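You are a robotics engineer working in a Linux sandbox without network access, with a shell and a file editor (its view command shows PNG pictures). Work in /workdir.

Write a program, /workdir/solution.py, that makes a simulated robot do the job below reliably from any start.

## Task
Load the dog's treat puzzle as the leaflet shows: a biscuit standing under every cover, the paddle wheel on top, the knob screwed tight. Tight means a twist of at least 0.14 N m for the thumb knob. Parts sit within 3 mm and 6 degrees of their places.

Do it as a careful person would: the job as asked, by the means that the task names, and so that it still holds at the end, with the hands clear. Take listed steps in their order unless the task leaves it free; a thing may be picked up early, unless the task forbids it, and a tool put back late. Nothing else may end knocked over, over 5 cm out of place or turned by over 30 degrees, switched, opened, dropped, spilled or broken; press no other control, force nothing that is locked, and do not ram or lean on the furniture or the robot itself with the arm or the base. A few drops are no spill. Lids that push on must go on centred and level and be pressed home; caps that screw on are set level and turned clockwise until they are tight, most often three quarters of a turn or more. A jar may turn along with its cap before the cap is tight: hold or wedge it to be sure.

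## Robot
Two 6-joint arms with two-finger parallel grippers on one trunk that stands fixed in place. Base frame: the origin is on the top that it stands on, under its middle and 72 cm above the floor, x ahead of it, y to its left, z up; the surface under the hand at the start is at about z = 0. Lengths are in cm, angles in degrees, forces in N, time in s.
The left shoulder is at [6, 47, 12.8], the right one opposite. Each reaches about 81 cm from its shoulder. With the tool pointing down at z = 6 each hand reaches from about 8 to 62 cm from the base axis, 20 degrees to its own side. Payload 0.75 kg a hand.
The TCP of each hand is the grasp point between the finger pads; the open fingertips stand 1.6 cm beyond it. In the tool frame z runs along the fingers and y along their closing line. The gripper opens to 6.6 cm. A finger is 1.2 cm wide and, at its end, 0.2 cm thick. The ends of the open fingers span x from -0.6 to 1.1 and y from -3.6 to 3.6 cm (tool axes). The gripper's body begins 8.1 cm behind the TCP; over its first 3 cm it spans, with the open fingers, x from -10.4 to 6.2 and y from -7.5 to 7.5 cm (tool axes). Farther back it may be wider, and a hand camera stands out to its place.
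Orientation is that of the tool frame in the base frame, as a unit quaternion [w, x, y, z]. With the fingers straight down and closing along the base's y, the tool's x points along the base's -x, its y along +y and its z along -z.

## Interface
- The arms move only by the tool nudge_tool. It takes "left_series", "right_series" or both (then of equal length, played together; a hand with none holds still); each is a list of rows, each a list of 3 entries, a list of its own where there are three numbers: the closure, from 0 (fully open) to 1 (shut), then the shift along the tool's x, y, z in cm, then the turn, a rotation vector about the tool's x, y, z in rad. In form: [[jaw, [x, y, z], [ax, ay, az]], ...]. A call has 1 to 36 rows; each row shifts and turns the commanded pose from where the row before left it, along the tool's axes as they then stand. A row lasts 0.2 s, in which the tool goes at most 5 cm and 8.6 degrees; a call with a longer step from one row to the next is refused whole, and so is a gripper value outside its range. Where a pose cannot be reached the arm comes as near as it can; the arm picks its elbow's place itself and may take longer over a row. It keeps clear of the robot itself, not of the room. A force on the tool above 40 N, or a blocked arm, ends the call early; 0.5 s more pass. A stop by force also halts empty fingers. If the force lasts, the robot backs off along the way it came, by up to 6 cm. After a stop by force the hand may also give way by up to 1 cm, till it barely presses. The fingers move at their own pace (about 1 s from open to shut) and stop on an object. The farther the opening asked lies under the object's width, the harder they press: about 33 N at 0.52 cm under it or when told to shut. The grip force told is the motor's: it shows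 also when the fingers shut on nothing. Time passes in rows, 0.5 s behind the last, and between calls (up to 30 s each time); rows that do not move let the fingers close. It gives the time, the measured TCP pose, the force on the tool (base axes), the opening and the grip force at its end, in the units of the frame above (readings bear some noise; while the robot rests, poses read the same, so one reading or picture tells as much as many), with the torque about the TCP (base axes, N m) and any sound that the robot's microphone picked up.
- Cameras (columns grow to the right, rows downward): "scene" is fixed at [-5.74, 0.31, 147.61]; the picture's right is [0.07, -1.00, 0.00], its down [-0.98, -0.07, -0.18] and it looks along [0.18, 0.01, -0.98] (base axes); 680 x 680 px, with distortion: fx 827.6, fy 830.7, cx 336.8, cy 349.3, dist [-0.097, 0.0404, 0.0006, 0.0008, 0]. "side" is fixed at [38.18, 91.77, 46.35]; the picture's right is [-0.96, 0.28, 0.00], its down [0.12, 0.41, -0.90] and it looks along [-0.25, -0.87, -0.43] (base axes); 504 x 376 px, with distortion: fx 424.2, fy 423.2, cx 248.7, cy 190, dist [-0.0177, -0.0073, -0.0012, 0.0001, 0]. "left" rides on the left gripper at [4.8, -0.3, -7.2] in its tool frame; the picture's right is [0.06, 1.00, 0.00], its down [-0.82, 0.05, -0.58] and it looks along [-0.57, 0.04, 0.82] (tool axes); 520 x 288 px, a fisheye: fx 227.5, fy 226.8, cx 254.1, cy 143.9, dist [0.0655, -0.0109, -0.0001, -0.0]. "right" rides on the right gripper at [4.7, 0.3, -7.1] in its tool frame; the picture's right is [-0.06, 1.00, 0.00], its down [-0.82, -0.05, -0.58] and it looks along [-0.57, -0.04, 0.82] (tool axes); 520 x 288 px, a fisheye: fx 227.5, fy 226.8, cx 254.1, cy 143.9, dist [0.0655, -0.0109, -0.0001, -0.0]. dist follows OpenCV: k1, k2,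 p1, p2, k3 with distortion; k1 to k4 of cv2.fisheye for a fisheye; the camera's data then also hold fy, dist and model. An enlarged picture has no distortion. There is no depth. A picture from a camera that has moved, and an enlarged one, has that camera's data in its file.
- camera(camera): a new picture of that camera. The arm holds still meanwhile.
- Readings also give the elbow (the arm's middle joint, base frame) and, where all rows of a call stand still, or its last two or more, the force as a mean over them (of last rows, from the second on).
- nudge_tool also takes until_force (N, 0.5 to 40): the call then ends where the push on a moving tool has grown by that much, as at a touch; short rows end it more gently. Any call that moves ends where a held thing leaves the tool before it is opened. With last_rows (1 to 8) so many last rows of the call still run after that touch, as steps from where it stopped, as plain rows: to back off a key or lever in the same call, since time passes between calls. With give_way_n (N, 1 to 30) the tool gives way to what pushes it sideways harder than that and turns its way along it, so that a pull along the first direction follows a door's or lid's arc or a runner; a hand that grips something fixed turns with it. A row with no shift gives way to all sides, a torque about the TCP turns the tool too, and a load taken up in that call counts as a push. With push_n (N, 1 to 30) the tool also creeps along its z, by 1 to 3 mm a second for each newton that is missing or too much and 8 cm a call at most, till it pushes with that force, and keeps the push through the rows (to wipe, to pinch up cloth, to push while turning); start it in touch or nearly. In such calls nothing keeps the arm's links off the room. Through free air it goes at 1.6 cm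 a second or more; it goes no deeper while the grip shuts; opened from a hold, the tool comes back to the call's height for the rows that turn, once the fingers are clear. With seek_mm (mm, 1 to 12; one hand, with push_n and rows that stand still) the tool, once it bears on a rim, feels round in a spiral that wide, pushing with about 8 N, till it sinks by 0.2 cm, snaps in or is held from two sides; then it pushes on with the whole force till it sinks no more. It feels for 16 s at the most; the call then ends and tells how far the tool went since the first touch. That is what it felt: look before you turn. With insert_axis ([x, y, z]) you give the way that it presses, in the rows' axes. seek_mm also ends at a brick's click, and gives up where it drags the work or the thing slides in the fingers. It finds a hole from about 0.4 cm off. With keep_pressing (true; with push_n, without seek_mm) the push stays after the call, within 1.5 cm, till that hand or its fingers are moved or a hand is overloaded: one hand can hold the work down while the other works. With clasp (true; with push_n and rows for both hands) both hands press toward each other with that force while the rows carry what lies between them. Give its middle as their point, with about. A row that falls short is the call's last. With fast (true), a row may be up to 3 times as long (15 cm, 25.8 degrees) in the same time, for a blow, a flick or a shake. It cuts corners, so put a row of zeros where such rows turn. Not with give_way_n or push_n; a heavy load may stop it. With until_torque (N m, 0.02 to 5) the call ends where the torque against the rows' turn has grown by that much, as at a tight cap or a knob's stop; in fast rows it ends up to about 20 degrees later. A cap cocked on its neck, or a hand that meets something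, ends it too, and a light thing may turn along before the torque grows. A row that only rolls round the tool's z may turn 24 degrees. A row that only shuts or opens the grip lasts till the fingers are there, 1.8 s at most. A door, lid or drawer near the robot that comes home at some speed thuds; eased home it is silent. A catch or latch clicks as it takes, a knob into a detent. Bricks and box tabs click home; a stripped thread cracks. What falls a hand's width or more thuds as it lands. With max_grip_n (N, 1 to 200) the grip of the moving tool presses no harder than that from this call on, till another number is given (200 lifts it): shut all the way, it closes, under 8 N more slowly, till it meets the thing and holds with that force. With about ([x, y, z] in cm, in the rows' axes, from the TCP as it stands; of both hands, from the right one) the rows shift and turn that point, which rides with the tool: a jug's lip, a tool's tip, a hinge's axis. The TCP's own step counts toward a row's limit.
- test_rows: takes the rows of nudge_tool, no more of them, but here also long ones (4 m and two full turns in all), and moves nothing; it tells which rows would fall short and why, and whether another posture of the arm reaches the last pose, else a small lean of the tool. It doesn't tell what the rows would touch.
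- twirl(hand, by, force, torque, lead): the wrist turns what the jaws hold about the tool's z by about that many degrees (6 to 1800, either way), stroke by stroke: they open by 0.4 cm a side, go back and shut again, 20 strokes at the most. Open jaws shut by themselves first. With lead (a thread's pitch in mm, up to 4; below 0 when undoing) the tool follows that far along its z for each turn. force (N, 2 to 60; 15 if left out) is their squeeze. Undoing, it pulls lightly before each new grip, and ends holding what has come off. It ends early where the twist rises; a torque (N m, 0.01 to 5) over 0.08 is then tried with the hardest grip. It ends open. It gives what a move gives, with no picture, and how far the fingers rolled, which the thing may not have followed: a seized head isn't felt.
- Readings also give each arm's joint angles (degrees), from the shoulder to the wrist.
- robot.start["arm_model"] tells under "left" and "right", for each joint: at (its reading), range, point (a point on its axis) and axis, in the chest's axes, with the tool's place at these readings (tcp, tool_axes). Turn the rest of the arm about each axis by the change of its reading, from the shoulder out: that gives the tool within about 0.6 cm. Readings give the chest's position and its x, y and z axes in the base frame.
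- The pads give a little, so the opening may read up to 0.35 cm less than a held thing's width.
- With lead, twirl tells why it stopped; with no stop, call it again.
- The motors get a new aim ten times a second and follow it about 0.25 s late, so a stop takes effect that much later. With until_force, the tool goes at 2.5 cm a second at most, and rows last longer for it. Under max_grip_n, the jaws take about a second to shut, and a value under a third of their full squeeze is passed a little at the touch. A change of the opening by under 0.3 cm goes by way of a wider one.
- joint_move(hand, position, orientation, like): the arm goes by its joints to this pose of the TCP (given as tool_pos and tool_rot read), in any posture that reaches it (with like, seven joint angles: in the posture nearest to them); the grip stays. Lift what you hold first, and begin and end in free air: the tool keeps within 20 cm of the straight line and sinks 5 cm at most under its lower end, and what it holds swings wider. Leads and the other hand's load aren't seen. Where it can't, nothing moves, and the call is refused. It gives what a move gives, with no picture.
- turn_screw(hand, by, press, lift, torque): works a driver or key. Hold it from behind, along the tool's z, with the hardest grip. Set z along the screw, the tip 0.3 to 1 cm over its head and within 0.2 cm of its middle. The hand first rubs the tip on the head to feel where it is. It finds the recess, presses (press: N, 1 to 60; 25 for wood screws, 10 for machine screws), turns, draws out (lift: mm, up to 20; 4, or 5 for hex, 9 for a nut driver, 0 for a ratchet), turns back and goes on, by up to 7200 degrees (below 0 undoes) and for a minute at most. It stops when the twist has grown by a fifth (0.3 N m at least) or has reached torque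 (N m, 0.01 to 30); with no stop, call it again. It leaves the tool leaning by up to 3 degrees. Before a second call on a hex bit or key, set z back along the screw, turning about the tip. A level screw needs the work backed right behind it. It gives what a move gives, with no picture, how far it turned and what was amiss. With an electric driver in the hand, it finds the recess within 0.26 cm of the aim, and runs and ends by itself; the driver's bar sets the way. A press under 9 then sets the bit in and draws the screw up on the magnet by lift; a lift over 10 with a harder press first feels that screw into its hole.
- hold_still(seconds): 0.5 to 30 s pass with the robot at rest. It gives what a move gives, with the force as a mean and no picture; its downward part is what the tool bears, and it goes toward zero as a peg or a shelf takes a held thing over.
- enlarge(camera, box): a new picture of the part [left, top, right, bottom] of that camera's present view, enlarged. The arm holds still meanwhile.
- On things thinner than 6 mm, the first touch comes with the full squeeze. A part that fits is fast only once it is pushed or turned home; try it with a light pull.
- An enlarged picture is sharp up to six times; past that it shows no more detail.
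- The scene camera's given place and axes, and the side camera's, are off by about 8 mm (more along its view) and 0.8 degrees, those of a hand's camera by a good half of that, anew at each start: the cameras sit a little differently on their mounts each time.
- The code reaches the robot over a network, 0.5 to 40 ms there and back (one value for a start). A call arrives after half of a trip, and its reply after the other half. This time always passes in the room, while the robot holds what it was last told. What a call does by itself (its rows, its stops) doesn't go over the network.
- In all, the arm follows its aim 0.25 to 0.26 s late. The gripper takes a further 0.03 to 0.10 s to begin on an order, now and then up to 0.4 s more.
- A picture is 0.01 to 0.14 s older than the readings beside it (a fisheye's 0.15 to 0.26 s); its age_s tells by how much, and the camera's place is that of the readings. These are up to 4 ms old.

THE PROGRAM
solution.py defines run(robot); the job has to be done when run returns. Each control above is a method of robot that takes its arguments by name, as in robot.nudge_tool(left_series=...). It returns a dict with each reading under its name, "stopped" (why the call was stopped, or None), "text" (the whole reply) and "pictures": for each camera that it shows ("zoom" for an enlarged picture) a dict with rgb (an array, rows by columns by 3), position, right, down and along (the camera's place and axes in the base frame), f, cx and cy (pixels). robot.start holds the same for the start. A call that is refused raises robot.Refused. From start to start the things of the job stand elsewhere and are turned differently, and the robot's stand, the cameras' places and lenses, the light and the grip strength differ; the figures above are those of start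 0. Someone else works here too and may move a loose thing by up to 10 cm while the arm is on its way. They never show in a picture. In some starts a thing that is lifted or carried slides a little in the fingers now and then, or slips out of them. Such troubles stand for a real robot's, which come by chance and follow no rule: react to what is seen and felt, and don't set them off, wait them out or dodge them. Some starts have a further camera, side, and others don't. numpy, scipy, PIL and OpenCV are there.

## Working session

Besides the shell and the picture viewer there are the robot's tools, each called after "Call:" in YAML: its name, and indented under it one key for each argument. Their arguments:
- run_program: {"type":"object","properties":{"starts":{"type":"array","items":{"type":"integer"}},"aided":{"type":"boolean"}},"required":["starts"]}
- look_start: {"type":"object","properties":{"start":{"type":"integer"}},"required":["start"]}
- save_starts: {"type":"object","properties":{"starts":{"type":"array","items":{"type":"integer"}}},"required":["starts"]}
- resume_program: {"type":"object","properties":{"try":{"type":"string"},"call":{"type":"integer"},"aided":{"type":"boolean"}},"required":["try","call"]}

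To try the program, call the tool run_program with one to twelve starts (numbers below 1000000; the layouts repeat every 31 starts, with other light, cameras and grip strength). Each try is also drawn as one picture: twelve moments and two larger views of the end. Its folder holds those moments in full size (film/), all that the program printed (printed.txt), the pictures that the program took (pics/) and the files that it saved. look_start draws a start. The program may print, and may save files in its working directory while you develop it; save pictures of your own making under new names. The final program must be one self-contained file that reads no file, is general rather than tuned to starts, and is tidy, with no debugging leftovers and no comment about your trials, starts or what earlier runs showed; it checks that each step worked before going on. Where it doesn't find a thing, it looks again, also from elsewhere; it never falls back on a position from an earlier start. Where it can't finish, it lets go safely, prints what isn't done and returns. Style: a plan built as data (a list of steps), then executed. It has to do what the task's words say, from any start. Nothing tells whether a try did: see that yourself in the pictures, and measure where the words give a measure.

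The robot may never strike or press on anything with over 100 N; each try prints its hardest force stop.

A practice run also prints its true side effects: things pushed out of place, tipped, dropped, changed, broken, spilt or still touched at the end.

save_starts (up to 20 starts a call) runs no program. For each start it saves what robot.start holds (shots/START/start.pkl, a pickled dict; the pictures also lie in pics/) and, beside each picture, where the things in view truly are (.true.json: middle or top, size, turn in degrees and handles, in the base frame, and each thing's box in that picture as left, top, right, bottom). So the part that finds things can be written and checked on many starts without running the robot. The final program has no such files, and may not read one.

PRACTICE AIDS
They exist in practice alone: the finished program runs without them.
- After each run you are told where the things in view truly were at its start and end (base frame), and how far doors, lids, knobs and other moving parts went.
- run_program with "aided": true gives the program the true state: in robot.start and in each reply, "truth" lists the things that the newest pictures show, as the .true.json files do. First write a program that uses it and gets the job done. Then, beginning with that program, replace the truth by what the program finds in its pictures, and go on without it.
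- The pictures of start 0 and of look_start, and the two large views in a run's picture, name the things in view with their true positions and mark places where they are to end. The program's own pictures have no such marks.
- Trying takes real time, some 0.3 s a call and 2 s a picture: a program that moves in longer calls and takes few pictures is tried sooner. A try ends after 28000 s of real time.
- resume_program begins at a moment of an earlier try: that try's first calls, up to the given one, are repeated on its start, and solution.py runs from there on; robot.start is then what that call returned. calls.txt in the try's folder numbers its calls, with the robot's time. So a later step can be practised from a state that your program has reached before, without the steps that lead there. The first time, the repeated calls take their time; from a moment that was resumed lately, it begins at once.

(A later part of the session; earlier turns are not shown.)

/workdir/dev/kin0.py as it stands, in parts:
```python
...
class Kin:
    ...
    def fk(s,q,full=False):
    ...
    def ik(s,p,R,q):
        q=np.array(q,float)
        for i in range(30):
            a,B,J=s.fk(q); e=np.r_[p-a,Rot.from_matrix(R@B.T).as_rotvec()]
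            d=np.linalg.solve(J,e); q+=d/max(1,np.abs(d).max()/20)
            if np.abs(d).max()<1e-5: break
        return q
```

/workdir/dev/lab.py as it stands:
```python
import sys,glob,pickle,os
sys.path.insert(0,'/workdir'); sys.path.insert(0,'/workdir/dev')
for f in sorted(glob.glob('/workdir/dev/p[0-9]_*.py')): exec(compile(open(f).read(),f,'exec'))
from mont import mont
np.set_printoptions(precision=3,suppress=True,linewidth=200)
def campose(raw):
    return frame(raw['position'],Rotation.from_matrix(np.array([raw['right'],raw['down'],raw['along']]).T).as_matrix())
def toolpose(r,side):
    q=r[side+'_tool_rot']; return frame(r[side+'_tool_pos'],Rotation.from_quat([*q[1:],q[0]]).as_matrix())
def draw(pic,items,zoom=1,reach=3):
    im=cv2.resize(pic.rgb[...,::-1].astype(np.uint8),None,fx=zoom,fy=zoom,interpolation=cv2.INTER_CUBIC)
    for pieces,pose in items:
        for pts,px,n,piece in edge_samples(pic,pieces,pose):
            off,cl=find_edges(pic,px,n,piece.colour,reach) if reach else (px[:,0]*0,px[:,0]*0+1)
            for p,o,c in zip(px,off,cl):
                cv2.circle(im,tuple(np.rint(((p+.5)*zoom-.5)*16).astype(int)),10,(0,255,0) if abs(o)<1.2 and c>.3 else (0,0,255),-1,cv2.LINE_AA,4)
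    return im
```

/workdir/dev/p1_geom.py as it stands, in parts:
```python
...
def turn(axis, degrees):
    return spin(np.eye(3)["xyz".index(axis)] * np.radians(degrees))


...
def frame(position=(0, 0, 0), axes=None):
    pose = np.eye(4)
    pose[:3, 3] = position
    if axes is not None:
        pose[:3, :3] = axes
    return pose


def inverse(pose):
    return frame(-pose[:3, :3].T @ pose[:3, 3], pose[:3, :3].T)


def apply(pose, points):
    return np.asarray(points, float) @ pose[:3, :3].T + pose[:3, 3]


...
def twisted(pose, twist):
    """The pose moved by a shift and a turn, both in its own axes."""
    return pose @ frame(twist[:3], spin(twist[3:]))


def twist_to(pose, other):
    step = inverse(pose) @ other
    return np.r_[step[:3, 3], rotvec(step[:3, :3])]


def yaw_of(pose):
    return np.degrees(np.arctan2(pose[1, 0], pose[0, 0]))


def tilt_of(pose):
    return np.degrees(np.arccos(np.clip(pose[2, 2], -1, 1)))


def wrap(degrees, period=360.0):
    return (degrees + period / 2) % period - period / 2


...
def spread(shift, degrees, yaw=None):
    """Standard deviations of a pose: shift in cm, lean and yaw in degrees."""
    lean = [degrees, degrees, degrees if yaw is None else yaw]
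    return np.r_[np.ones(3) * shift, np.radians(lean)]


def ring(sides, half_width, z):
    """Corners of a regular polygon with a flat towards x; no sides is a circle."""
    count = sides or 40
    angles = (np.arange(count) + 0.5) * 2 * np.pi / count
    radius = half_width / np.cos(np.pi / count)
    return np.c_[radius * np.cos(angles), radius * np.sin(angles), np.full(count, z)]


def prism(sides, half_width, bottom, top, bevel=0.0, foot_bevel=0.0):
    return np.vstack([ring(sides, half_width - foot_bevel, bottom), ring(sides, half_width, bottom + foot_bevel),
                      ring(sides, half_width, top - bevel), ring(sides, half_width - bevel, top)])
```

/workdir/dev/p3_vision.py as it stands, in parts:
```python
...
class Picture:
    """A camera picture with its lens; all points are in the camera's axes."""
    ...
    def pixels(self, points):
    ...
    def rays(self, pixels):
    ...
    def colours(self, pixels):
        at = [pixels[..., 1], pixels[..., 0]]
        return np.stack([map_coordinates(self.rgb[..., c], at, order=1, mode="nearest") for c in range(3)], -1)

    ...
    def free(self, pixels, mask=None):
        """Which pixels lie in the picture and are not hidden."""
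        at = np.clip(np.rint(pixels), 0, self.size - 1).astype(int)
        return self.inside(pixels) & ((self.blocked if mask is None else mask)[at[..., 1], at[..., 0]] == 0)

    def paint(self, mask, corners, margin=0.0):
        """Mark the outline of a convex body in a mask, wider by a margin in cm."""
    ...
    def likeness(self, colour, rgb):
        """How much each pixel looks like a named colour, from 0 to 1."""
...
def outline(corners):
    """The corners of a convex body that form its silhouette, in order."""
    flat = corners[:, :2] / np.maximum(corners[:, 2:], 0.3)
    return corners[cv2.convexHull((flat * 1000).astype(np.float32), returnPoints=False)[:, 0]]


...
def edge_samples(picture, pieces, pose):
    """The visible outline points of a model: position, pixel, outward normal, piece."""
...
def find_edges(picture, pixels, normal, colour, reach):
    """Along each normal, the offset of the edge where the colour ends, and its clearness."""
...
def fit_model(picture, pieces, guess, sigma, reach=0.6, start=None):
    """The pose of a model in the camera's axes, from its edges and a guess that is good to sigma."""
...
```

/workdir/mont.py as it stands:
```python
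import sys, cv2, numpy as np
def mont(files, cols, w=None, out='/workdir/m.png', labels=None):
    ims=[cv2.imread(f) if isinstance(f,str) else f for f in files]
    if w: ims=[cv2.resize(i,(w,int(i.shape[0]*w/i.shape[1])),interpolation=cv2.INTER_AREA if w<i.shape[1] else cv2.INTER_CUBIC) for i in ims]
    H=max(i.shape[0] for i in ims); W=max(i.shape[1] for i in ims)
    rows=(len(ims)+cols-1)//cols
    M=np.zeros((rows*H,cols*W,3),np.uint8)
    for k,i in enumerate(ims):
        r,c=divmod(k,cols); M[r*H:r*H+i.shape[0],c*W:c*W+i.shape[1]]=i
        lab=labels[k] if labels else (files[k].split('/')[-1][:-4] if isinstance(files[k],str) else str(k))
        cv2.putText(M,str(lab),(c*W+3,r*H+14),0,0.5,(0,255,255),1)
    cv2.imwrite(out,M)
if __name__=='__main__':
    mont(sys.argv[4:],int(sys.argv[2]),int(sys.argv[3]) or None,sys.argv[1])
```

View /workdir/m.png

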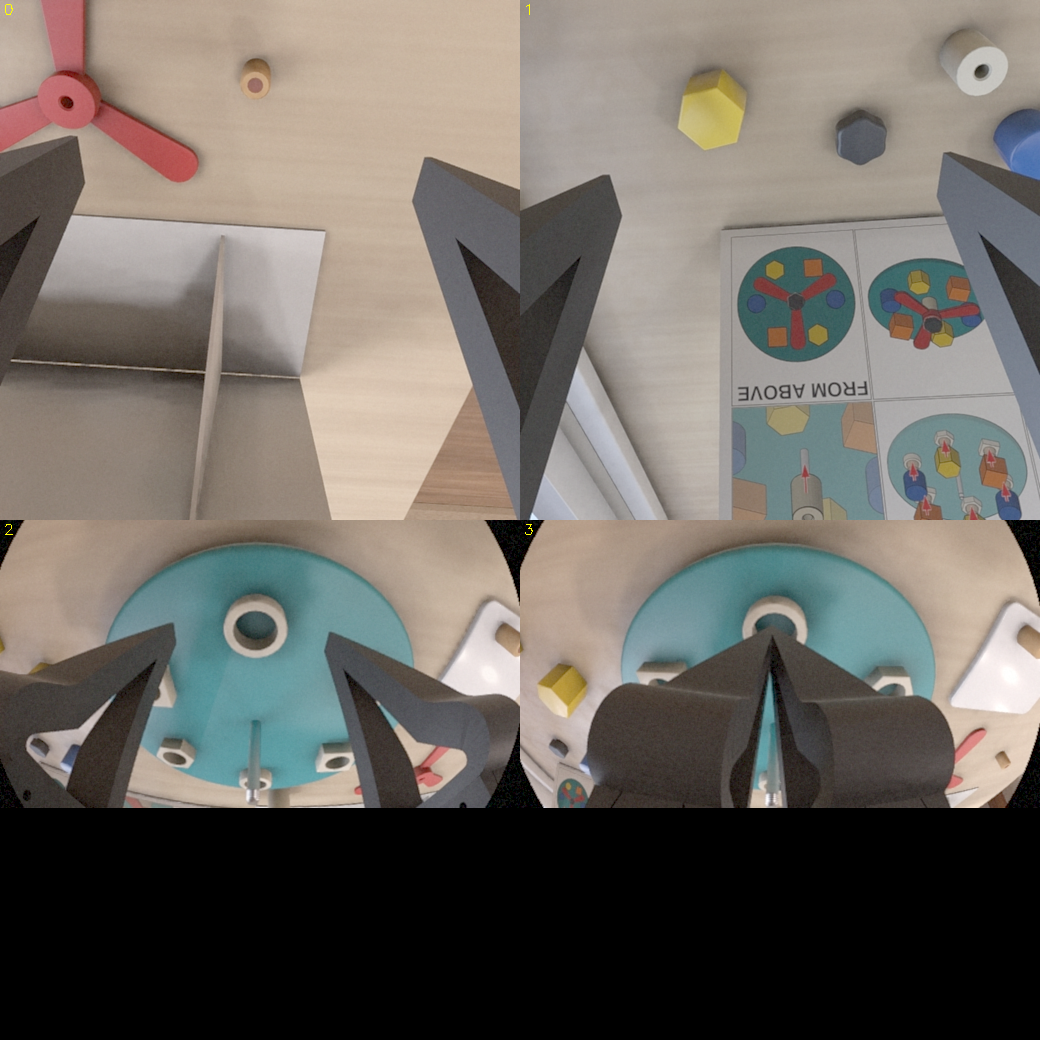

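```bash
cd /workdir; cat > dev/shape.py <<'E'
from lab import *
def sdist(poly,pts):
    a=poly; b=np.roll(poly,-1,0); d=b-a; L=(d*d).sum(1)+1e-12
    t=np.clip(((pts[:,None]-a)*d).sum(2)/L,0,1); v=pts[:,None]-(a+t[...,None]*d); D=np.linalg.norm(v,axis=2); k=D.argmin(1); r=np.arange(len(pts))
    return D[r,k]*np.sign(v[r,k,0]*d[k,1]-v[r,k,1]*d[k,0])
def calibrate(make,params,free,obs,rounds=3,reach=(6,4,3),psig=None):
    """make(params,ctx)->pieces ; obs: list of dict(pic,pose,guess,sigma,ctx)"""
    params=dict(params); p0=dict(params)
    for rnd in range(rounds):
        data=[]
        for o in obs:
            pcs=make(params,o.get('ctx')); 
            d=[]
            for pts,px,n,pc in edge_samples(o['pic'],pcs,o['pose']):
                off,cl=find_edges(o['pic'],px,n,pc.colour,reach[min(rnd,len(reach)-1)])
                k=cl>.5
                if k.any():
                    r=o['pic'].rays((px+off[:,None]*n)[k]); d.append(([i for i,q in enumerate(pcs) if q is pc][0],r[:,:2]/r[:,2:],r[:,2]**1.5*o['pic'].focal[0] if o['pic'].fisheye is not None else np.full(k.sum(),o['pic'].focal[0])))
            data.append(d)
        def res(o,d,pr,pose):
            pcs=make(pr,o.get('ctx')); out=[]
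            for i,pts,f in d:
                c=outline(apply(pose,pcs[i].corners)); out.append(sdist(c[:,:2]/np.maximum(c[:,2:],.3),pts)*f)
            return np.concatenate(out) if out else np.zeros(0)
        for it in range(4):
            nf=len(free); H=np.diag([1/(psig or .3)**2]*nf); g=np.array([(p0[k]-params[k])/(psig or .3)**2 for k in free]); back=[]; allr=[]
            for o,d in zip(obs,data):
                r=res(o,d,params,o['pose']); w=1/(1+(r/(1.0 if rnd else 2.5))**2)**2/.7**2; allr.append(r)
                A=np.array([(res(o,d,{**params,k:params[k]+1e-3},o['pose'])-r)/1e-3 for k in free]).T
                B=np.array([(res(o,d,params,twisted(o['pose'],1e-4*e))-r)/1e-4 for e in np.eye(6)]).T
                if o.get('world') is not None:
                    P,gp=o['world'](o['pose'])
                else: P=np.diag(o['sigma']**-2.); gp=P@twist_to(o['pose'],o['guess'])
                BB=np.linalg.inv(B.T@(B*w[:,None])+P); AB=A.T@(B*w[:,None]); gb=gp-B.T@(w*r)
                H+=A.T@(A*w[:,None])-AB@BB@AB.T; g+=-A.T@(w*r)-AB@BB@gb; back.append((BB,AB,gb))
            dp=np.linalg.solve(H,g)
            for k,v in zip(free,dp): params[k]+=v
            for o,(BB,AB,gb) in zip(obs,back): o['pose']=twisted(o['pose'],BB@(gb-AB.T@dp))
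        r=np.concatenate(allr); sd=np.sqrt(np.diag(np.linalg.inv(H)))
        print('round',rnd,'n',len(r),'mad %.2f'%np.median(np.abs(r)),' '.join('%s=%.3f(%.3f)'%(k,params[k],s) for k,s in zip(free,sd)))
    return params
def load(run): return pickle.load(open(f'/workdir/runs/{run}/log.pkl','rb'))
E
cat > dev/t_finger.py <<'E'
from shape import *
def fingers(p,gap):
    out=[]
    for s in (1,-1):
        g=gap/2
        c=[(x,s*(g+y),p['zt']) for x in (p['xa'],p['xb']) for y in (p['t0'],p['t'])]+[(p['xc'],s*(g+p['i']),-2.),(p['xd'],s*(g+p['i']),-2.),(p['xc'],s*(g+p['o']),-2.),(p['xd'],s*(g+p['o']),-2.)]
        out.append(Piece(np.array(c),'dark'))
    return out
p=dict(zt=1.6,xa=-.6,xb=.6,t0=0,t=.2,xc=-1.,xd=1.,i=0.2,o=1.8)
obs=[]
def add(raw,r,side,gap):
    M=inverse(campose(raw))@toolpose(r,side); pic=Picture(raw)
    # only the region near the tips
    yy,xx=np.mgrid[:pic.size[1],:pic.size[0]]; d=pic.rays(np.dstack([xx,yy]))@M[:3,:3]
    pic.blocked[:]=(-d[...,0]/d[...,2]>.85)|(np.abs(d[...,1])/d[...,2]>.62)
    f=fit_model(pic,fingers(p,gap),M,spread(.3,.4),.6)
    obs.append(dict(pic=pic,pose=f.pose,guess=M,sigma=spread(.25,.3),ctx=gap,side=side,f=f))
P=[e for e in load('004_start0') if e['kind']=='pic']
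for i in (12,16): add(P[i]['pic'],P[i]['r'],'left',P[i]['r']['left_finger_gap']); print(P[i]['r']['left_finger_gap'])
for n in (0,3,4,6):
    for e in load(f'006_start{n}'):
        if e['kind']=='pic' and e['tag']=='fing': add(e['pic'],e['r'],e['side'],6.59)
for n in range(20):
    s=pickle.load(open(f'/workdir/shots/{n}/start.pkl','rb'))
    for side in ('left','right'): add(s['pictures'][side],s,side,6.59)
p=calibrate(fingers,p,['xa','xb','t0','t','xc','xd','i','o','zt'],obs,4,(8,5,3,3))
for o in obs[:24]: print(o['side'],inverse(o['guess'])[:3,3],inverse(o['pose'])[:3,3],np.degrees(twist_to(o['guess'],o['pose'])[3:]))
D=np.array([inverse(o['pose'])[:3,3]-inverse(o['guess'])[:3,3] for o in obs[10:]]); print(D.mean(0),D.std(0))
for sd in ('left','right'): D=np.array([inverse(o['pose'])[:3,3] for o in obs[10:] if o['side']==sd]); print(sd,D.mean(0),D.std(0))
mont([draw(o['pic'],[(fingers(p,o['ctx']),o['pose'])])[:300] for o in obs[:6]],2,None,'/workdir/m.png')
E
time timeout 500 python3 dev/t_finger.py
```

```text
6.59
0.0
round 0 n 5167 mad 0.08 xa=-0.077(0.032) xb=0.902(0.030) t0=-0.063(0.013) t=0.092(0.015) xc=-1.156(0.043) xd=1.564(0.031) i=0.193(0.017) o=1.665(0.047) zt=1.445(0.046)
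round 1 n 4891 mad 0.08 xa=-0.082(0.040) xb=0.895(0.038) t0=-0.070(0.014) t=0.085(0.016) xc=-1.175(0.048) xd=1.547(0.039) i=0.196(0.017) o=1.660(0.050) zt=1.413(0.047)
round 2 n 4844 mad 0.08 xa=-0.081(0.040) xb=0.896(0.038) t0=-0.071(0.014) t=0.084(0.016) xc=-1.174(0.049) xd=1.549(0.039) i=0.195(0.017) o=1.653(0.048) zt=1.413(0.048)
round 3 n 4847 mad 0.08 xa=-0.080(0.040) xb=0.896(0.038) t0=-0.071(0.014) t=0.083(0.016) xc=-1.173(0.049) xd=1.550(0.039) i=0.195(0.018) o=1.647(0.048) zt=1.409(0.048)
left [ 4.752 -0.242 -7.167] [ 4.834 -0.136 -6.897] [-0.019 -0.183  0.221]
left [ 4.772 -0.237 -7.197] [ 4.956 -0.156 -7.099] [ 0.112 -0.122 -0.027]
left [ 4.785 -0.248 -7.169] [ 4.808 -0.223 -6.927] [ 0.276 -0.342  0.484]
right [ 5.088  0.137 -7.159] [ 4.838  0.748 -7.325] [-0.238  0.148  0.071]
left [ 4.75  -0.243 -7.238] [ 4.764 -0.331 -7.779] [ 0.204 -0.283  0.026]
right [ 5.003  0.208 -7.079] [ 5.33   0.353 -7.011] [ 0.221  0.062 -0.681]
left [ 4.814 -0.246 -7.141] [ 4.32  -0.296 -6.079] [-0.103  0.271  0.22 ]
right [ 4.582  0.579 -7.315] [ 4.794  0.158 -6.768] [-0.137 -0.133 -0.392]
left [ 4.772 -0.181 -7.221] [ 4.564 -0.203 -6.643] [ 0.206 -0.206  0.102]
right [ 4.889  0.193 -7.009] [ 4.749  0.042 -7.78 ] [-0.387  0.099 -0.363]
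left [ 4.754 -0.238 -7.21 ] [ 4.834 -0.146 -6.893] [-0.043 -0.125  0.18 ]
right [ 4.782  0.358 -7.109] [ 4.779  0.79  -7.321] [0.015 0.277 0.073]
left [ 4.789 -0.304 -7.216] [ 4.938 -0.516 -7.898] [-0.208  0.048  0.448]
right [ 4.728  0.247 -7.088] [ 5.237 -0.061 -7.756] [-0.092  0.003  0.025]
left [ 4.689 -0.273 -7.18 ] [ 4.552 -0.086 -7.639] [0.122 0.2   0.301]
right [ 4.743  0.314 -7.079] [ 4.849 -0.101 -7.508] [ 0.02  -0.047 -0.126]
left [ 4.689 -0.267 -7.221] [ 4.776 -0.31  -7.741] [ 0.126 -0.104 -0.206]
right [ 4.769  0.392 -7.127] [ 5.279  0.348 -7.022] [ 0.24   0.128 -0.495]
left [ 4.755 -0.275 -7.207] [ 4.287 -0.257 -6.081] [-0.063  0.029  0.218]
right [ 4.804  0.311 -7.115] [ 4.767  0.12  -6.743] [ 0.021  0.016 -0.186]
left [ 4.748 -0.339 -7.171] [ 4.784 -0.564 -7.073] [ 0.149  0.158 -0.36 ]
right [ 4.692  0.323 -7.128] [ 4.494  0.973 -6.806] [0.103 0.036 0.143]
left [ 4.73  -0.243 -7.209] [ 4.571 -0.177 -6.617] [ 0.058 -0.028 -0.049]
right [ 4.795  0.33  -7.088] [ 4.738  0.017 -7.726] [-0.006  0.015 -0.221]
[-0.015 -0.043 -0.028] [0.338 0.281 0.433]
left [ 4.688 -0.329 -7.157] [0.234 0.237 0.426]
right [ 4.767  0.272 -7.163] [0.394 0.333 0.423]
real	0m18.311s
user	0m16.197s
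sys	0m2.254s
```

View /workdir/m.png

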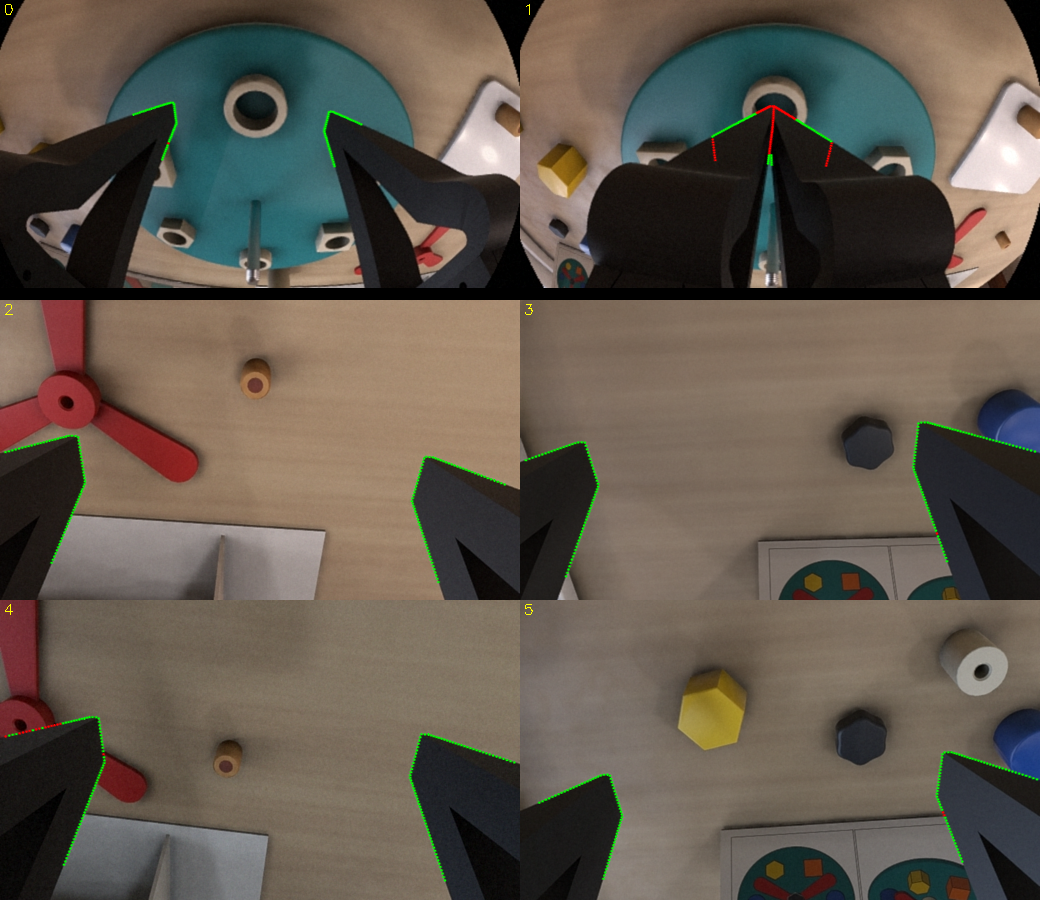

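```bash
cd /workdir; cat > dev/t_board.py <<'E'
from shape import *
SID=[0,4,6]
def board(p,ctx=None):
    out=[]
    for k in range(6):
        a=np.radians(60*k); c=np.array([p['rw']*np.cos(a),p['rw']*np.sin(a),0]); s=SID[k%3]
        out.append(Piece(prism(s,p['h%d'%s],p['zb'],p['zt'],p['bev'])+c,'cream'))
        out.append(Piece(ring(0,p['rf'],p['zf'])+c,None,1,UP))
        out.append(Piece(ring(0,p['ri'],p['zt'])+c,'dark',1,UP))
    out.append(Piece(prism(0,p['R'],0,p['zb'],p['bb']),'teal'))
    out.append(Piece(ring(0,p['rp'],p['zp']),'steel',1,UP) if 0 else Piece(prism(0,p['rp'],p['zq'],p['zp'],p['pb']),'steel'))
    return out
def fmask(pic,cam_tool,gap):
    g=gap/2
    for s in (1,-1):
        c=[(x,s*(g+y),1.42) for x in (-.08,.9) for y in (-.07,.09)]+[(x,s*(g+y),-3.6) for x in (-1.7,1.86) for y in (.3,2.4)]
        pic.paint(pic.blocked,apply(cam_tool,c),.1)
        c=[(x,s*(g+y),z) for x in (-2,2.1) for y in (.3,3.6) for z in (-3.7,-6.9)]
        pic.paint(pic.blocked,apply(cam_tool,c),.05)
def find_board(pic,cam,p):
    xs,ys=np.arange(-5,65,.5),np.arange(-45,45,.5); X,Y=np.meshgrid(xs,ys,indexing='ij')
    P=apply(inverse(cam),np.dstack([X,Y,X*0+p['zb']])); uv=pic.pixels(P); ok=pic.free(uv)&(P[...,2]>1)
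    teal=(pic.likeness('teal',pic.colours(uv))*2-1)*ok
    r=np.hypot(*np.mgrid[-32:33,-32:33])*.5
    S=cv2.filter2D(teal,-1,(r<12)*1.-((r>13)&(r<16))*.7,borderType=cv2.BORDER_CONSTANT); S[xs>50]=-1e9
    i,j=np.unravel_index(S.argmax(),S.shape); c=np.array([xs[i],ys[j],0])
    pts=np.vstack([ring(8,1.3,p['zt'])+turn('z',60*k)@[p['rw'],0,0] for k in range(6)]); best=[]
    for yaw in range(0,60,3):
        for dx in (-1,0,1):
            for dy in (-1,0,1):
                uv=pic.pixels(apply(inverse(cam)@frame(c+[dx,dy,0],turn('z',yaw)),pts)); best.append(((pic.likeness('cream',pic.colours(uv))*pic.free(uv)).sum(),yaw,dx,dy))
    _,yaw,dx,dy=max(best); 
    return [inverse(cam)@frame(c+[dx,dy,0],turn('z',yaw+k)) for k in (0,60,120)]
p=dict(rw=8.4,zb=1.6,zt=2.6,bev=.05,h0=1.63,h4=1.63,h6=1.63,ri=1.13,R=12.5,bb=.2,rp=.4,zp=8.4,zq=7.5,pb=.1,rf=1,zf=1)
if __name__=='__main__':
    P=[e for e in load('004_start0') if e['kind']=='pic']; obs=[]
    M=frame([4.83,-.18,-6.91],(inverse(toolpose(P[0]['r'],'left'))@campose(P[0]['pic']))[:3,:3])
    for i in range(0,14,2):
        e=P[i]; pic=Picture(e['pic']); fmask(pic,inverse(M),6.59); cam=toolpose(e['r'],'left')@M
        fits=[fit_model(pic,board(p),g,spread(2,4),1.2) for g in find_board(pic,cam,p)]
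        f=max(fits,key=lambda f:f.share); print(i,[(x.seen,round(x.share,2),round(x.error,2)) for x in fits],(cam@f.pose)[:3,3],yaw_of(cam@f.pose),tilt_of(cam@f.pose))
        obs.append(dict(pic=pic,pose=f.pose,guess=f.pose,sigma=spread(2,4)))
        pic=Picture(P[i+1]['pic']); fmask(pic,inverse(M),6.59); obs.append(dict(pic=pic,pose=f.pose,guess=f.pose,sigma=spread(2,4)))
    p=calibrate(board,p,['rw','zt','bev','h0','h4','h6','ri','bb','rp','zp','zq','pb','zb'],obs,4,(6,4,3,3))
    mont([draw(obs[i]['pic'],[(board(p),obs[i]['pose'])]) for i in (1,5,13,0,4,12)],3,None,'/workdir/m.png')
E
time timeout 500 python3 dev/t_board.py
```

```text
0 [(467, 0.86, 0.48), (388, 0.72, 0.44), (390, 0.73, 0.46)] [30.136  3.424  0.404] 3.7255711745858577 1.8207009430200651
2 [(474, 0.75, 0.41), (408, 0.63, 0.41), (384, 0.6, 0.39)] [30.171  3.159  0.501] 3.587387785331622 1.6153062577106598
4 [(437, 0.74, 0.47), (343, 0.6, 0.37), (348, 0.61, 0.38)] [30.017  3.124  0.477] 3.5104199698986394 1.8678415424848762
6 [(407, 0.73, 0.46), (325, 0.59, 0.38), (322, 0.57, 0.36)] [29.824  3.089  0.512] 3.239157972014169 2.1121619391616604
8 [(420, 0.72, 0.49), (336, 0.57, 0.37), (326, 0.57, 0.41)] [30.039  3.324  0.474] 3.505552068574546 1.5830977216344981
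10 [(371, 0.69, 0.57), (297, 0.55, 0.38), (289, 0.54, 0.34)] [29.725  3.121  0.396] 3.337903562307966 2.014556106880168
12 [(430, 0.65, 0.41), (374, 0.55, 0.41), (351, 0.51, 0.4)] [30.126  3.003  0.501] 3.396323506634586 1.7037123484803143
round 0 n 8045 mad 0.16 rw=8.439(0.003) zt=1.974(0.045) bev=0.071(0.004) h0=1.608(0.001) h4=1.599(0.001) h6=1.604(0.001) ri=1.133(0.001) bb=0.313(0.007) rp=0.414(0.004) zp=7.506(0.048) zq=6.406(0.048) pb=0.603(0.010) zb=0.831(0.045)
round 1 n 8138 mad 0.15 rw=8.444(0.003) zt=2.119(0.053) bev=0.070(0.004) h0=1.609(0.001) h4=1.601(0.001) h6=1.605(0.001) ri=1.133(0.001) bb=0.302(0.007) rp=0.410(0.003) zp=7.632(0.054) zq=6.535(0.055) pb=0.573(0.007) zb=0.978(0.053)
round 2 n 8152 mad 0.15 rw=8.445(0.003) zt=2.135(0.053) bev=0.070(0.004) h0=1.609(0.001) h4=1.601(0.001) h6=1.604(0.001) ri=1.133(0.001) bb=0.301(0.007) rp=0.409(0.003) zp=7.654(0.054) zq=6.551(0.055) pb=0.565(0.007) zb=0.993(0.053)
round 3 n 8157 mad 0.15 rw=8.445(0.003) zt=2.140(0.050) bev=0.070(0.004) h0=1.609(0.001) h4=1.601(0.001) h6=1.604(0.001) ri=1.133(0.001) bb=0.301(0.007) rp=0.410(0.003) zp=7.660(0.051) zq=6.559(0.052) pb=0.566(0.006) zb=0.998(0.050)
real	0m35.712s
user	0m35.576s
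sys	0m0.232s
```

View /workdir/m.png

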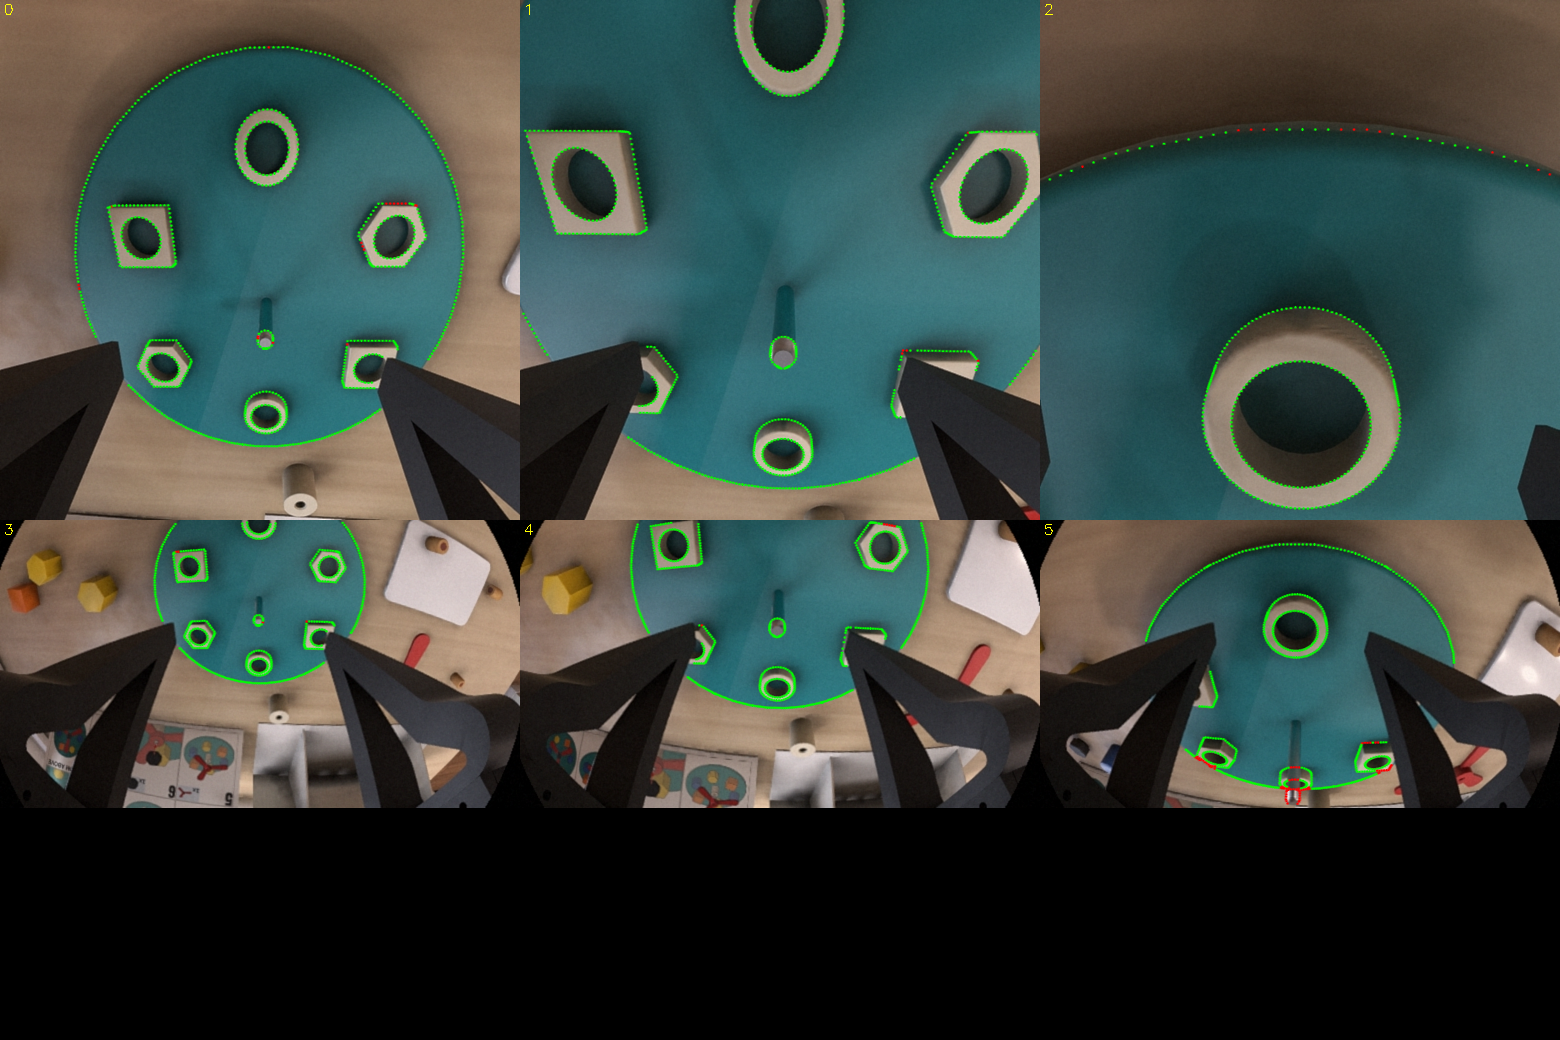

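```bash
cd /workdir; cat > dev/t_cal.py <<'E'
from t_board import *
p.update(rw=8.4,zb=1.6,zt=2.735,bev=.07,h0=1.6,h4=1.593,h6=1.596,ri=1.127,R=12.435,bb=.3,rp=.405,zp=8.2,zq=7.15,pb=.3)
def fingers(gap):
    g=gap/2
    return [Piece(np.array([(x,s*(g+y),1.41) for x in (-.08,.896) for y in (-.07,.083)]+[(x,s*(g+y),-2.) for x in (-1.173,1.55) for y in (.195,1.647)]),'dark') for s in (1,-1)]
def mount(e):
    M=inverse(campose(e['pic']))@toolpose(e['r'],e['side']); pic=Picture(e['pic'])
    yy,xx=np.mgrid[:pic.size[1],:pic.size[0]]; d=pic.rays(np.dstack([xx,yy]))@M[:3,:3]
    pic.blocked[:]=(-d[...,0]/d[...,2]>.85)|(np.abs(d[...,1])/d[...,2]>.62)
    f=fit_model(pic,fingers(6.59),M,spread(.4,.4),1.0); return inverse(f.pose)
if __name__=='__main__':
    out={}
    for n in map(int,sys.argv[1:]):
        L=load(f'006_start{n}'); rows=[]
        for e in L:
            if e['kind']!='pic': continue
            if e['tag']=='fing': M=mount(e); continue
            pic=Picture(e['pic']); fmask(pic,inverse(M),6.59); cam=toolpose(e['r'],e['side'])@M
            fits=[fit_model(pic,board(p),g,spread(2,4),1.2) for g in find_board(pic,cam,p)]
            f=max(fits,key=lambda f:f.share)
            rows.append(dict(side=e['side'],r=e['r'],M=M,pose=f.pose,seen=f.seen,share=f.share,err=f.error,cp=e['cp'],cR=e['cR']))
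        print(n,[round(r['share'],2) for r in rows])
        pickle.dump(dict(start=L[0]['r'],rows=rows),open(f'/workdir/dev/cal{n}.pkl','wb'))
E
export OMP_NUM_THREADS=1 OPENBLAS_NUM_THREADS=1; time (timeout 500 python3 dev/t_cal.py 0 3 & timeout 500 python3 dev/t_cal.py 4 6; wait)
cat > dev/t_kin.py <<'E'
from lab import *
from kin0 import Kin
def getq(K,r,side):
    q=np.array(r[side+'_joint angles'])[[0,1,3,4,5,6]]; T=toolpose(r,side)
    return K.ik(T[:3,3],T[:3,:3],q)
def torque(K,q):
    p,R,A,P,F=K.fk(q,True)
    pts=[(1,(P[1]+P[2])/2,.8),(2,(P[2]+P[3])/2,.45),(3,(P[3]+P[4])/2,.42),(4,(P[4]+P[5])/2,.12),(5,p+R@[-1,0,-10],.6)]
    return np.array([sum(m*9.81*np.cross(c-P[j],-UP)@A[j]/100 for l,c,m in pts if l>=j) for j in range(6)])
D={}
for n in (0,3,4,6):
    d=pickle.load(open(f'/workdir/dev/cal{n}.pkl','rb')); b=[t for t in d['start']['truth'] if 'board' in t['name']][0]
    B=frame([*b['centre'][:2],0],turn('z',b['yaw']))
    for side in ('left','right'):
        K=Kin(d['start'],side); rows=[]
        for r in d['rows']:
            if r['side']!=side or r['share']<.7: continue
            q=getq(K,r['r'],side); est=toolpose(r['r'],side)@r['M']@r['pose']
            pose=r['pose']@frame(axes=turn('z',180*round(wrap(b['yaw']-yaw_of(est))/180)))
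            if abs(wrap(b['yaw']-yaw_of(est),180))>15: continue
            true=B@inverse(pose)@inverse(r['M']); qt=K.ik(true[:3,3],true[:3,:3],q)
            rows.append(dict(q=q,dq=qt-q,tau=torque(K,q),true=true,read=toolpose(r['r'],side),qc=K.ik(r['cp'],r['cR'],q),pose=pose,M=r['M']))
        D[n,side]=(K,B,rows)
if __name__=='__main__':
    for k,(K,B,rows) in D.items():
        dq=np.array([r['dq'] for r in rows]); e=np.array([r['true'][:3,3]-r['read'][:3,3] for r in rows])
        print(k,len(rows),'dq',dq.mean(0).round(2),dq.std(0).round(2),'pos',e.mean(0).round(2),e.std(0).round(2))
    for r in D[4,'left'][2]: print(r['q'].round(0),r['dq'].round(2),r['tau'].round(2),(r['q']-r['qc']).round(1))
E
timeout 200 python3 dev/t_kin.py
```

```text
0 [0.97, 0.97, 0.94, 0.98, 0.96, 0.9, 0.93, 0.96, 0.96, 0.97, 0.92, 0.98, 0.98, 0.98, 0.95, 0.97, 0.94, 0.97, 0.85, 0.91, 0.97, 0.89, 0.96, 0.94, 0.95, 0.97, 0.87, 0.96, 0.91, 0.99, 0.98, 0.95, 0.94, 0.93, 0.92, 0.93, 0.93, 0.96, 0.89, 0.9, 0.9, 0.94, 0.99, 0.96, 0.92, 0.94, 0.96, 0.94, 0.98, 0.94, 0.97, 0.93, 0.96, 0.9, 0.89, 0.94, 0.94, 0.98, 0.93, 0.93]
3 [0.98, 0.93, 0.93, 0.96, 0.98, 0.95, 0.91, 0.93, 0.95, 0.96, 0.94, 0.96, 0.9, 0.95, 0.96, 0.93, 0.92, 0.93, 0.79, 0.95, 0.94, 0.96, 0.96, 0.92, 0.96, 0.94, 0.93, 0.96, 0.94, 0.94, 0.95, 0.96, 0.92, 0.98, 0.9, 0.92, 0.9, 0.91, 0.91, 0.96, 0.94, 0.95, 0.95, 0.92, 0.97, 0.95, 0.92, 0.96, 0.92, 0.93, 0.96, 0.94, 0.94, 0.96, 0.94, 0.94, 0.91, 0.91, 0.95, 0.94]
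4 [0.98, 0.93, 0.99, 0.87, 0.97, 0.99, 0.94, 0.92, 0.96, 0.97, 0.98, 0.95, 0.96, 0.96, 0.96, 0.96, 0.94, 0.98, 0.97, 0.96, 0.94, 0.92, 0.96, 0.97, 0.95, 0.94, 0.96, 0.98, 0.95, 0.96, 0.9, 0.94, 0.91, 0.94, 0.91, 0.96, 0.95, 0.96, 0.97, 0.89, 0.91, 0.91, 0.92, 0.94, 0.91, 0.98, 0.95, 0.97, 0.97, 0.92, 0.94, 0.94, 0.86, 0.97, 0.98, 0.95, 0.86, 0.95, 0.99, 0.92]
6 [0.96, 0.96, 0.96, 0.98, 0.99, 0.97, 0.95, 0.98, 0.93, 0.98, 0.99, 0.97, 0.92, 0.98, 0.98, 0.98, 0.96, 0.97, 0.89, 0.96, 0.96, 0.98, 0.98, 0.97, 0.99, 0.94, 1.0, 0.97, 0.98, 0.96, 0.96, 0.85, 0.89, 0.9, 0.92, 0.86, 0.98, 0.94, 0.96, 0.98, 0.93, 0.89, 0.96, 0.92, 0.98, 0.95, 0.88, 0.93, 0.81, 0.89, 0.94, 0.94, 0.92, 0.87, 0.93, 0.93, 0.91, 0.9, 0.91, 0.96]
(0, 'left') 30 dq [ 0.65 -1.03  2.54  0.55 -3.31  0.69] [0.28 0.8  1.45 0.24 0.85 0.45] pos [-0.48 -0.45 -0.51] [0.15 0.13 0.09]
(0, 'right') 30 dq [-0.61 -0.52  1.32  1.56 -0.76 -2.76] [0.2  0.57 1.04 0.27 0.58 0.38] pos [-0.14 -0.12 -0.23] [0.09 0.08 0.09]
(3, 'left') 30 dq [-0.69 -0.95  2.51  2.67 -2.12  2.13] [0.29 0.57 1.05 0.36 0.56 0.64] pos [-0.38  0.   -0.48] [0.2  0.12 0.17]
(3, 'right') 30 dq [ 0.83 -0.78  2.07 -0.77 -2.54  1.14] [0.29 0.68 1.33 0.24 0.66 0.4 ] pos [-0.28  0.28 -0.42] [0.18 0.1  0.07]
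(4, 'left') 30 dq [ 0.2   0.43  0.46 -2.4   0.24  0.18] [0.15 0.32 0.5  0.25 0.39 0.23] pos [ 0.49  0.46 -0.58] [0.15 0.07 0.17]
(4, 'right') 30 dq [ 0.7   0.84  0.15 -2.2   0.08 -0.12] [0.12 0.38 0.72 0.21 0.62 0.23] pos [ 0.2  -0.12 -0.69] [0.09 0.1  0.1 ]
(6, 'left') 30 dq [-2.08 -0.09  0.87  2.36  1.4  -1.38] [0.27 0.54 0.67 0.42 0.35 0.51] pos [ 0.27  1.   -0.33] [0.15 0.17 0.17]
(6, 'right') 30 dq [ 2.54 -0.62  2.31 -2.88 -4.16  0.04] [0.52 0.61 0.87 0.5  0.54 0.74] pos [-0.61  0.9  -0.7 ] [0.25 0.21 0.15]
[ 60.  39.  49.  21.  81. 110.] [ 0.45  0.94 -0.72 -2.59  1.36  0.32] [ 0.    8.27  3.68 -0.17  0.09  0.  ] [ 0.   1.2 -1.3 -1.3  0.8  0.2]
[ 47.   9.  76.  -1.  96. -15.] [ 0.06  0.4   0.88 -2.24 -0.45  0.17] [ 0.    5.71  3.62 -0.01  0.04 -0.  ] [ 0.6  1.5 -0.9 -0.7  0.7  0.4]
[50. 18. 83. -1. 79.  8.] [ 0.15  0.72 -0.01 -2.25  0.31  0.07] [ 0.    6.52  3.58  0.02  0.06 -0.  ] [-0.2  0.  -0.3 -0.8  0.4 -0. ]
[ 32.   6.  98.  27.  75. -91.] [ 0.23  1.39 -0.27 -1.96  0.62 -0.43] [ 0.    5.3   3.51 -0.33 -0.01  0.  ] [ 0.3  0.8 -0.3 -0.8  0.   0.5]
[ 70.  21.  60.  -1.  99. -14.] [ 0.1   0.01  1.06 -2.35 -0.11  0.14] [ 0.    6.81  3.6  -0.    0.05 -0.  ] [ 0.6 -0.1  1.  -1.  -0.1 -0. ]
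[ 65.  39.  36.  -1. 106.  35.] [ 0.4   0.44  0.2  -2.6   0.5   0.42] [ 0.    8.12  3.51  0.04  0.04 -0.  ] [ 0.5  0.1  0.9 -1.  -0.4 -0.7]
[ 68.  19.  73. -10.  96. -16.] [ 0.08  0.26  0.69 -2.5  -0.07  0.18] [ 0.    6.54  3.56  0.09 -0.03 -0.01] [ 0.1  1.6 -0.5 -0.8  0.4  0.4]
[76. 20. 74. -1. 86. 80.] [ 0.23  0.1   0.9  -2.72  0.09  0.29] [ 0.    6.69  3.58  0.07  0.   -0.  ] [ 0.1  0.3  0.5 -1.3 -0.2  0.1]
[72.  2. 87. -1. 92. 76.] [ 0.1   0.2   0.71 -2.69  0.28  0.12] [ 0.    4.93  3.59  0.07  0.   -0.  ] [ 0.6  1.1 -0.1 -1.1 -0.1  0.9]
[ 57.  37.  31.   3. 109. -42.] [ 0.16  0.07  1.12 -2.03 -0.07  0.32] [ 0.    7.82  3.4  -0.07  0.08 -0.  ] [ 0.5  1.3 -1.7 -1.1  1.3  0.2]
[ 66.  34.  45.  -1. 102.  -7.] [ 0.28  0.21  0.74 -2.47  0.04  0.16] [ 0.    7.81  3.57  0.    0.04 -0.  ] [ 0.5  1.7 -0.3 -1.   0.1  0.2]
[ 40.  11.  78.  -1.  92. -17.] [ 0.24  0.66  0.15 -2.24  0.24  0.39] [ 0.    5.91  3.64 -0.01  0.05 -0.  ] [ 0.2  1.4 -1.1 -0.8  0.6  0.2]
[ 61.  26.  68.  -1.  68. 129.] [ 0.34  0.88 -0.45 -2.36  0.96  0.19] [0.   7.37 3.74 0.06 0.16 0.01] [ 0.1 -0.   1.  -1.  -0.  -0.1]
[70. -1. 93. -1. 88. 63.] [ 0.14  0.39  0.53 -2.64  0.31  0.38] [ 0.    4.71  3.6   0.06  0.02 -0.  ] [ 0.2  1.1  0.  -1.  -0.2  0.7]
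[67. 31. 63. -1. 87. 26.] [ 0.31  0.33  0.5  -2.56  0.16  0.27] [ 0.    7.63  3.62  0.04  0.04 -0.  ] [ 0.3  0.4  0.5 -1.   0.1  0.4]
[ 53.   2.  89.   6.  71. -23.] [-0.04  0.41  0.81 -1.9  -0.13 -0.31] [ 0.    5.22  3.84 -0.09  0.25 -0.  ] [ 0.9  1.2 -0.2 -1.4 -0.1  1. ]
[ 58.  10.  85.  -1.  86. -28.] [-0.04  0.47  0.62 -2.15 -0.14 -0.05] [ 0.    5.75  3.62 -0.02  0.04 -0.  ] [ 0.1  0.2  0.2 -0.9  0.2  0.6]
[ 63.  21.  61.  -1.  99. -39.] [ 0.01  0.42  0.37 -2.21  0.34 -0.07] [ 0.    6.79  3.59 -0.03  0.04 -0.  ] [ 0.2  0.1  0.9 -1.  -0.   0.4]
[ 56.  42.  30.  18.  95. 104.] [ 0.48  0.54  0.08 -2.6   0.72  0.3 ] [ 0.    8.34  3.55 -0.14  0.13  0.01] [ 0.1  1.7 -1.8 -1.   0.9  0.2]
[ 68.  16.  71.  -1.  94. -11.] [ 0.03  0.26  0.72 -2.41  0.09 -0.13] [ 0.    6.4   3.63 -0.    0.04 -0.  ] [ 0.2  1.6 -0.4 -0.9  0.3  0.9]
[72. 15. 76. -1. 91. 49.] [ 0.14  0.05  1.09 -2.6  -0.17  0.27] [ 0.    6.22  3.61  0.06  0.02 -0.  ] [ 0.2  1.7 -0.6 -1.2  0.5  0.1]
[ 83.  46.  36. -23. 104.  98.] [ 0.47  0.05  1.08 -2.79  0.1   0.75] [ 0.    8.49  3.47  0.3  -0.05 -0.  ] [-0.   0.7  0.3 -0.8  0.3 -0.3]
[70. 30. 59. -1. 93. 81.] [ 0.44  0.44  0.3  -2.84  0.52  0.36] [ 0.    7.53  3.58  0.07 -0.01 -0.  ] [ 0.1  1.6  0.1 -1.2  0.   0.4]
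[ 59.  39.  37.  -1. 105. -44.] [ 0.13  0.92 -0.61 -2.08  0.95  0.29] [ 0.    8.09  3.51 -0.03  0.04 -0.  ] [ 0.4  0.3  0.2 -1.   0.1  0.2]
[72. 24. 62.  4. 88. 94.] [ 0.36  0.29  0.56 -2.71  0.51  0.29] [0.   7.11 3.65 0.02 0.06 0.01] [ 0.   1.6 -0.1 -0.9  0.1 -0.3]
[62. 20. 73. -1. 88. 23.] [ 0.12  0.39  0.41 -2.35  0.2   0.16] [ 0.    6.75  3.62  0.03  0.04 -0.  ] [ 0.3  1.3 -0.1 -1.   0.1  0.5]
[73. 28. 58. -1. 94. 14.] [ 0.24  0.11  0.95 -2.47  0.02  0.39] [ 0.    7.44  3.63  0.03  0.05 -0.  ] [ 0.1  0.2  0.6 -1.1  0.2  0.2]
[ 46.   8.  78.   3.  79. -15.] [ 0.07  0.59  0.4  -2.04  0.12 -0.07] [ 0.    5.8   3.8  -0.05  0.22 -0.  ] [ 0.1  1.1 -0.3 -0.8  0.4  0.1]
[67. 24. 70. -1. 87. -7.] [ 0.19  0.12  0.93 -2.52 -0.28  0.1 ] [ 0.    7.07  3.63  0.01  0.05 -0.  ] [ 0.  -0.2  1.  -1.1  0.1 -0.2]
[ 50.  19.  68.  -1.  95. -34.] [ 0.11  0.75  0.13 -2.19  0.26  0.23] [ 0.    6.58  3.61 -0.02  0.03  0.  ] [ 0.1  1.1  0.3 -0.9  0.5  0.1]
real	1m46.429s
user	3m24.827s
sys	0m1.027s
```

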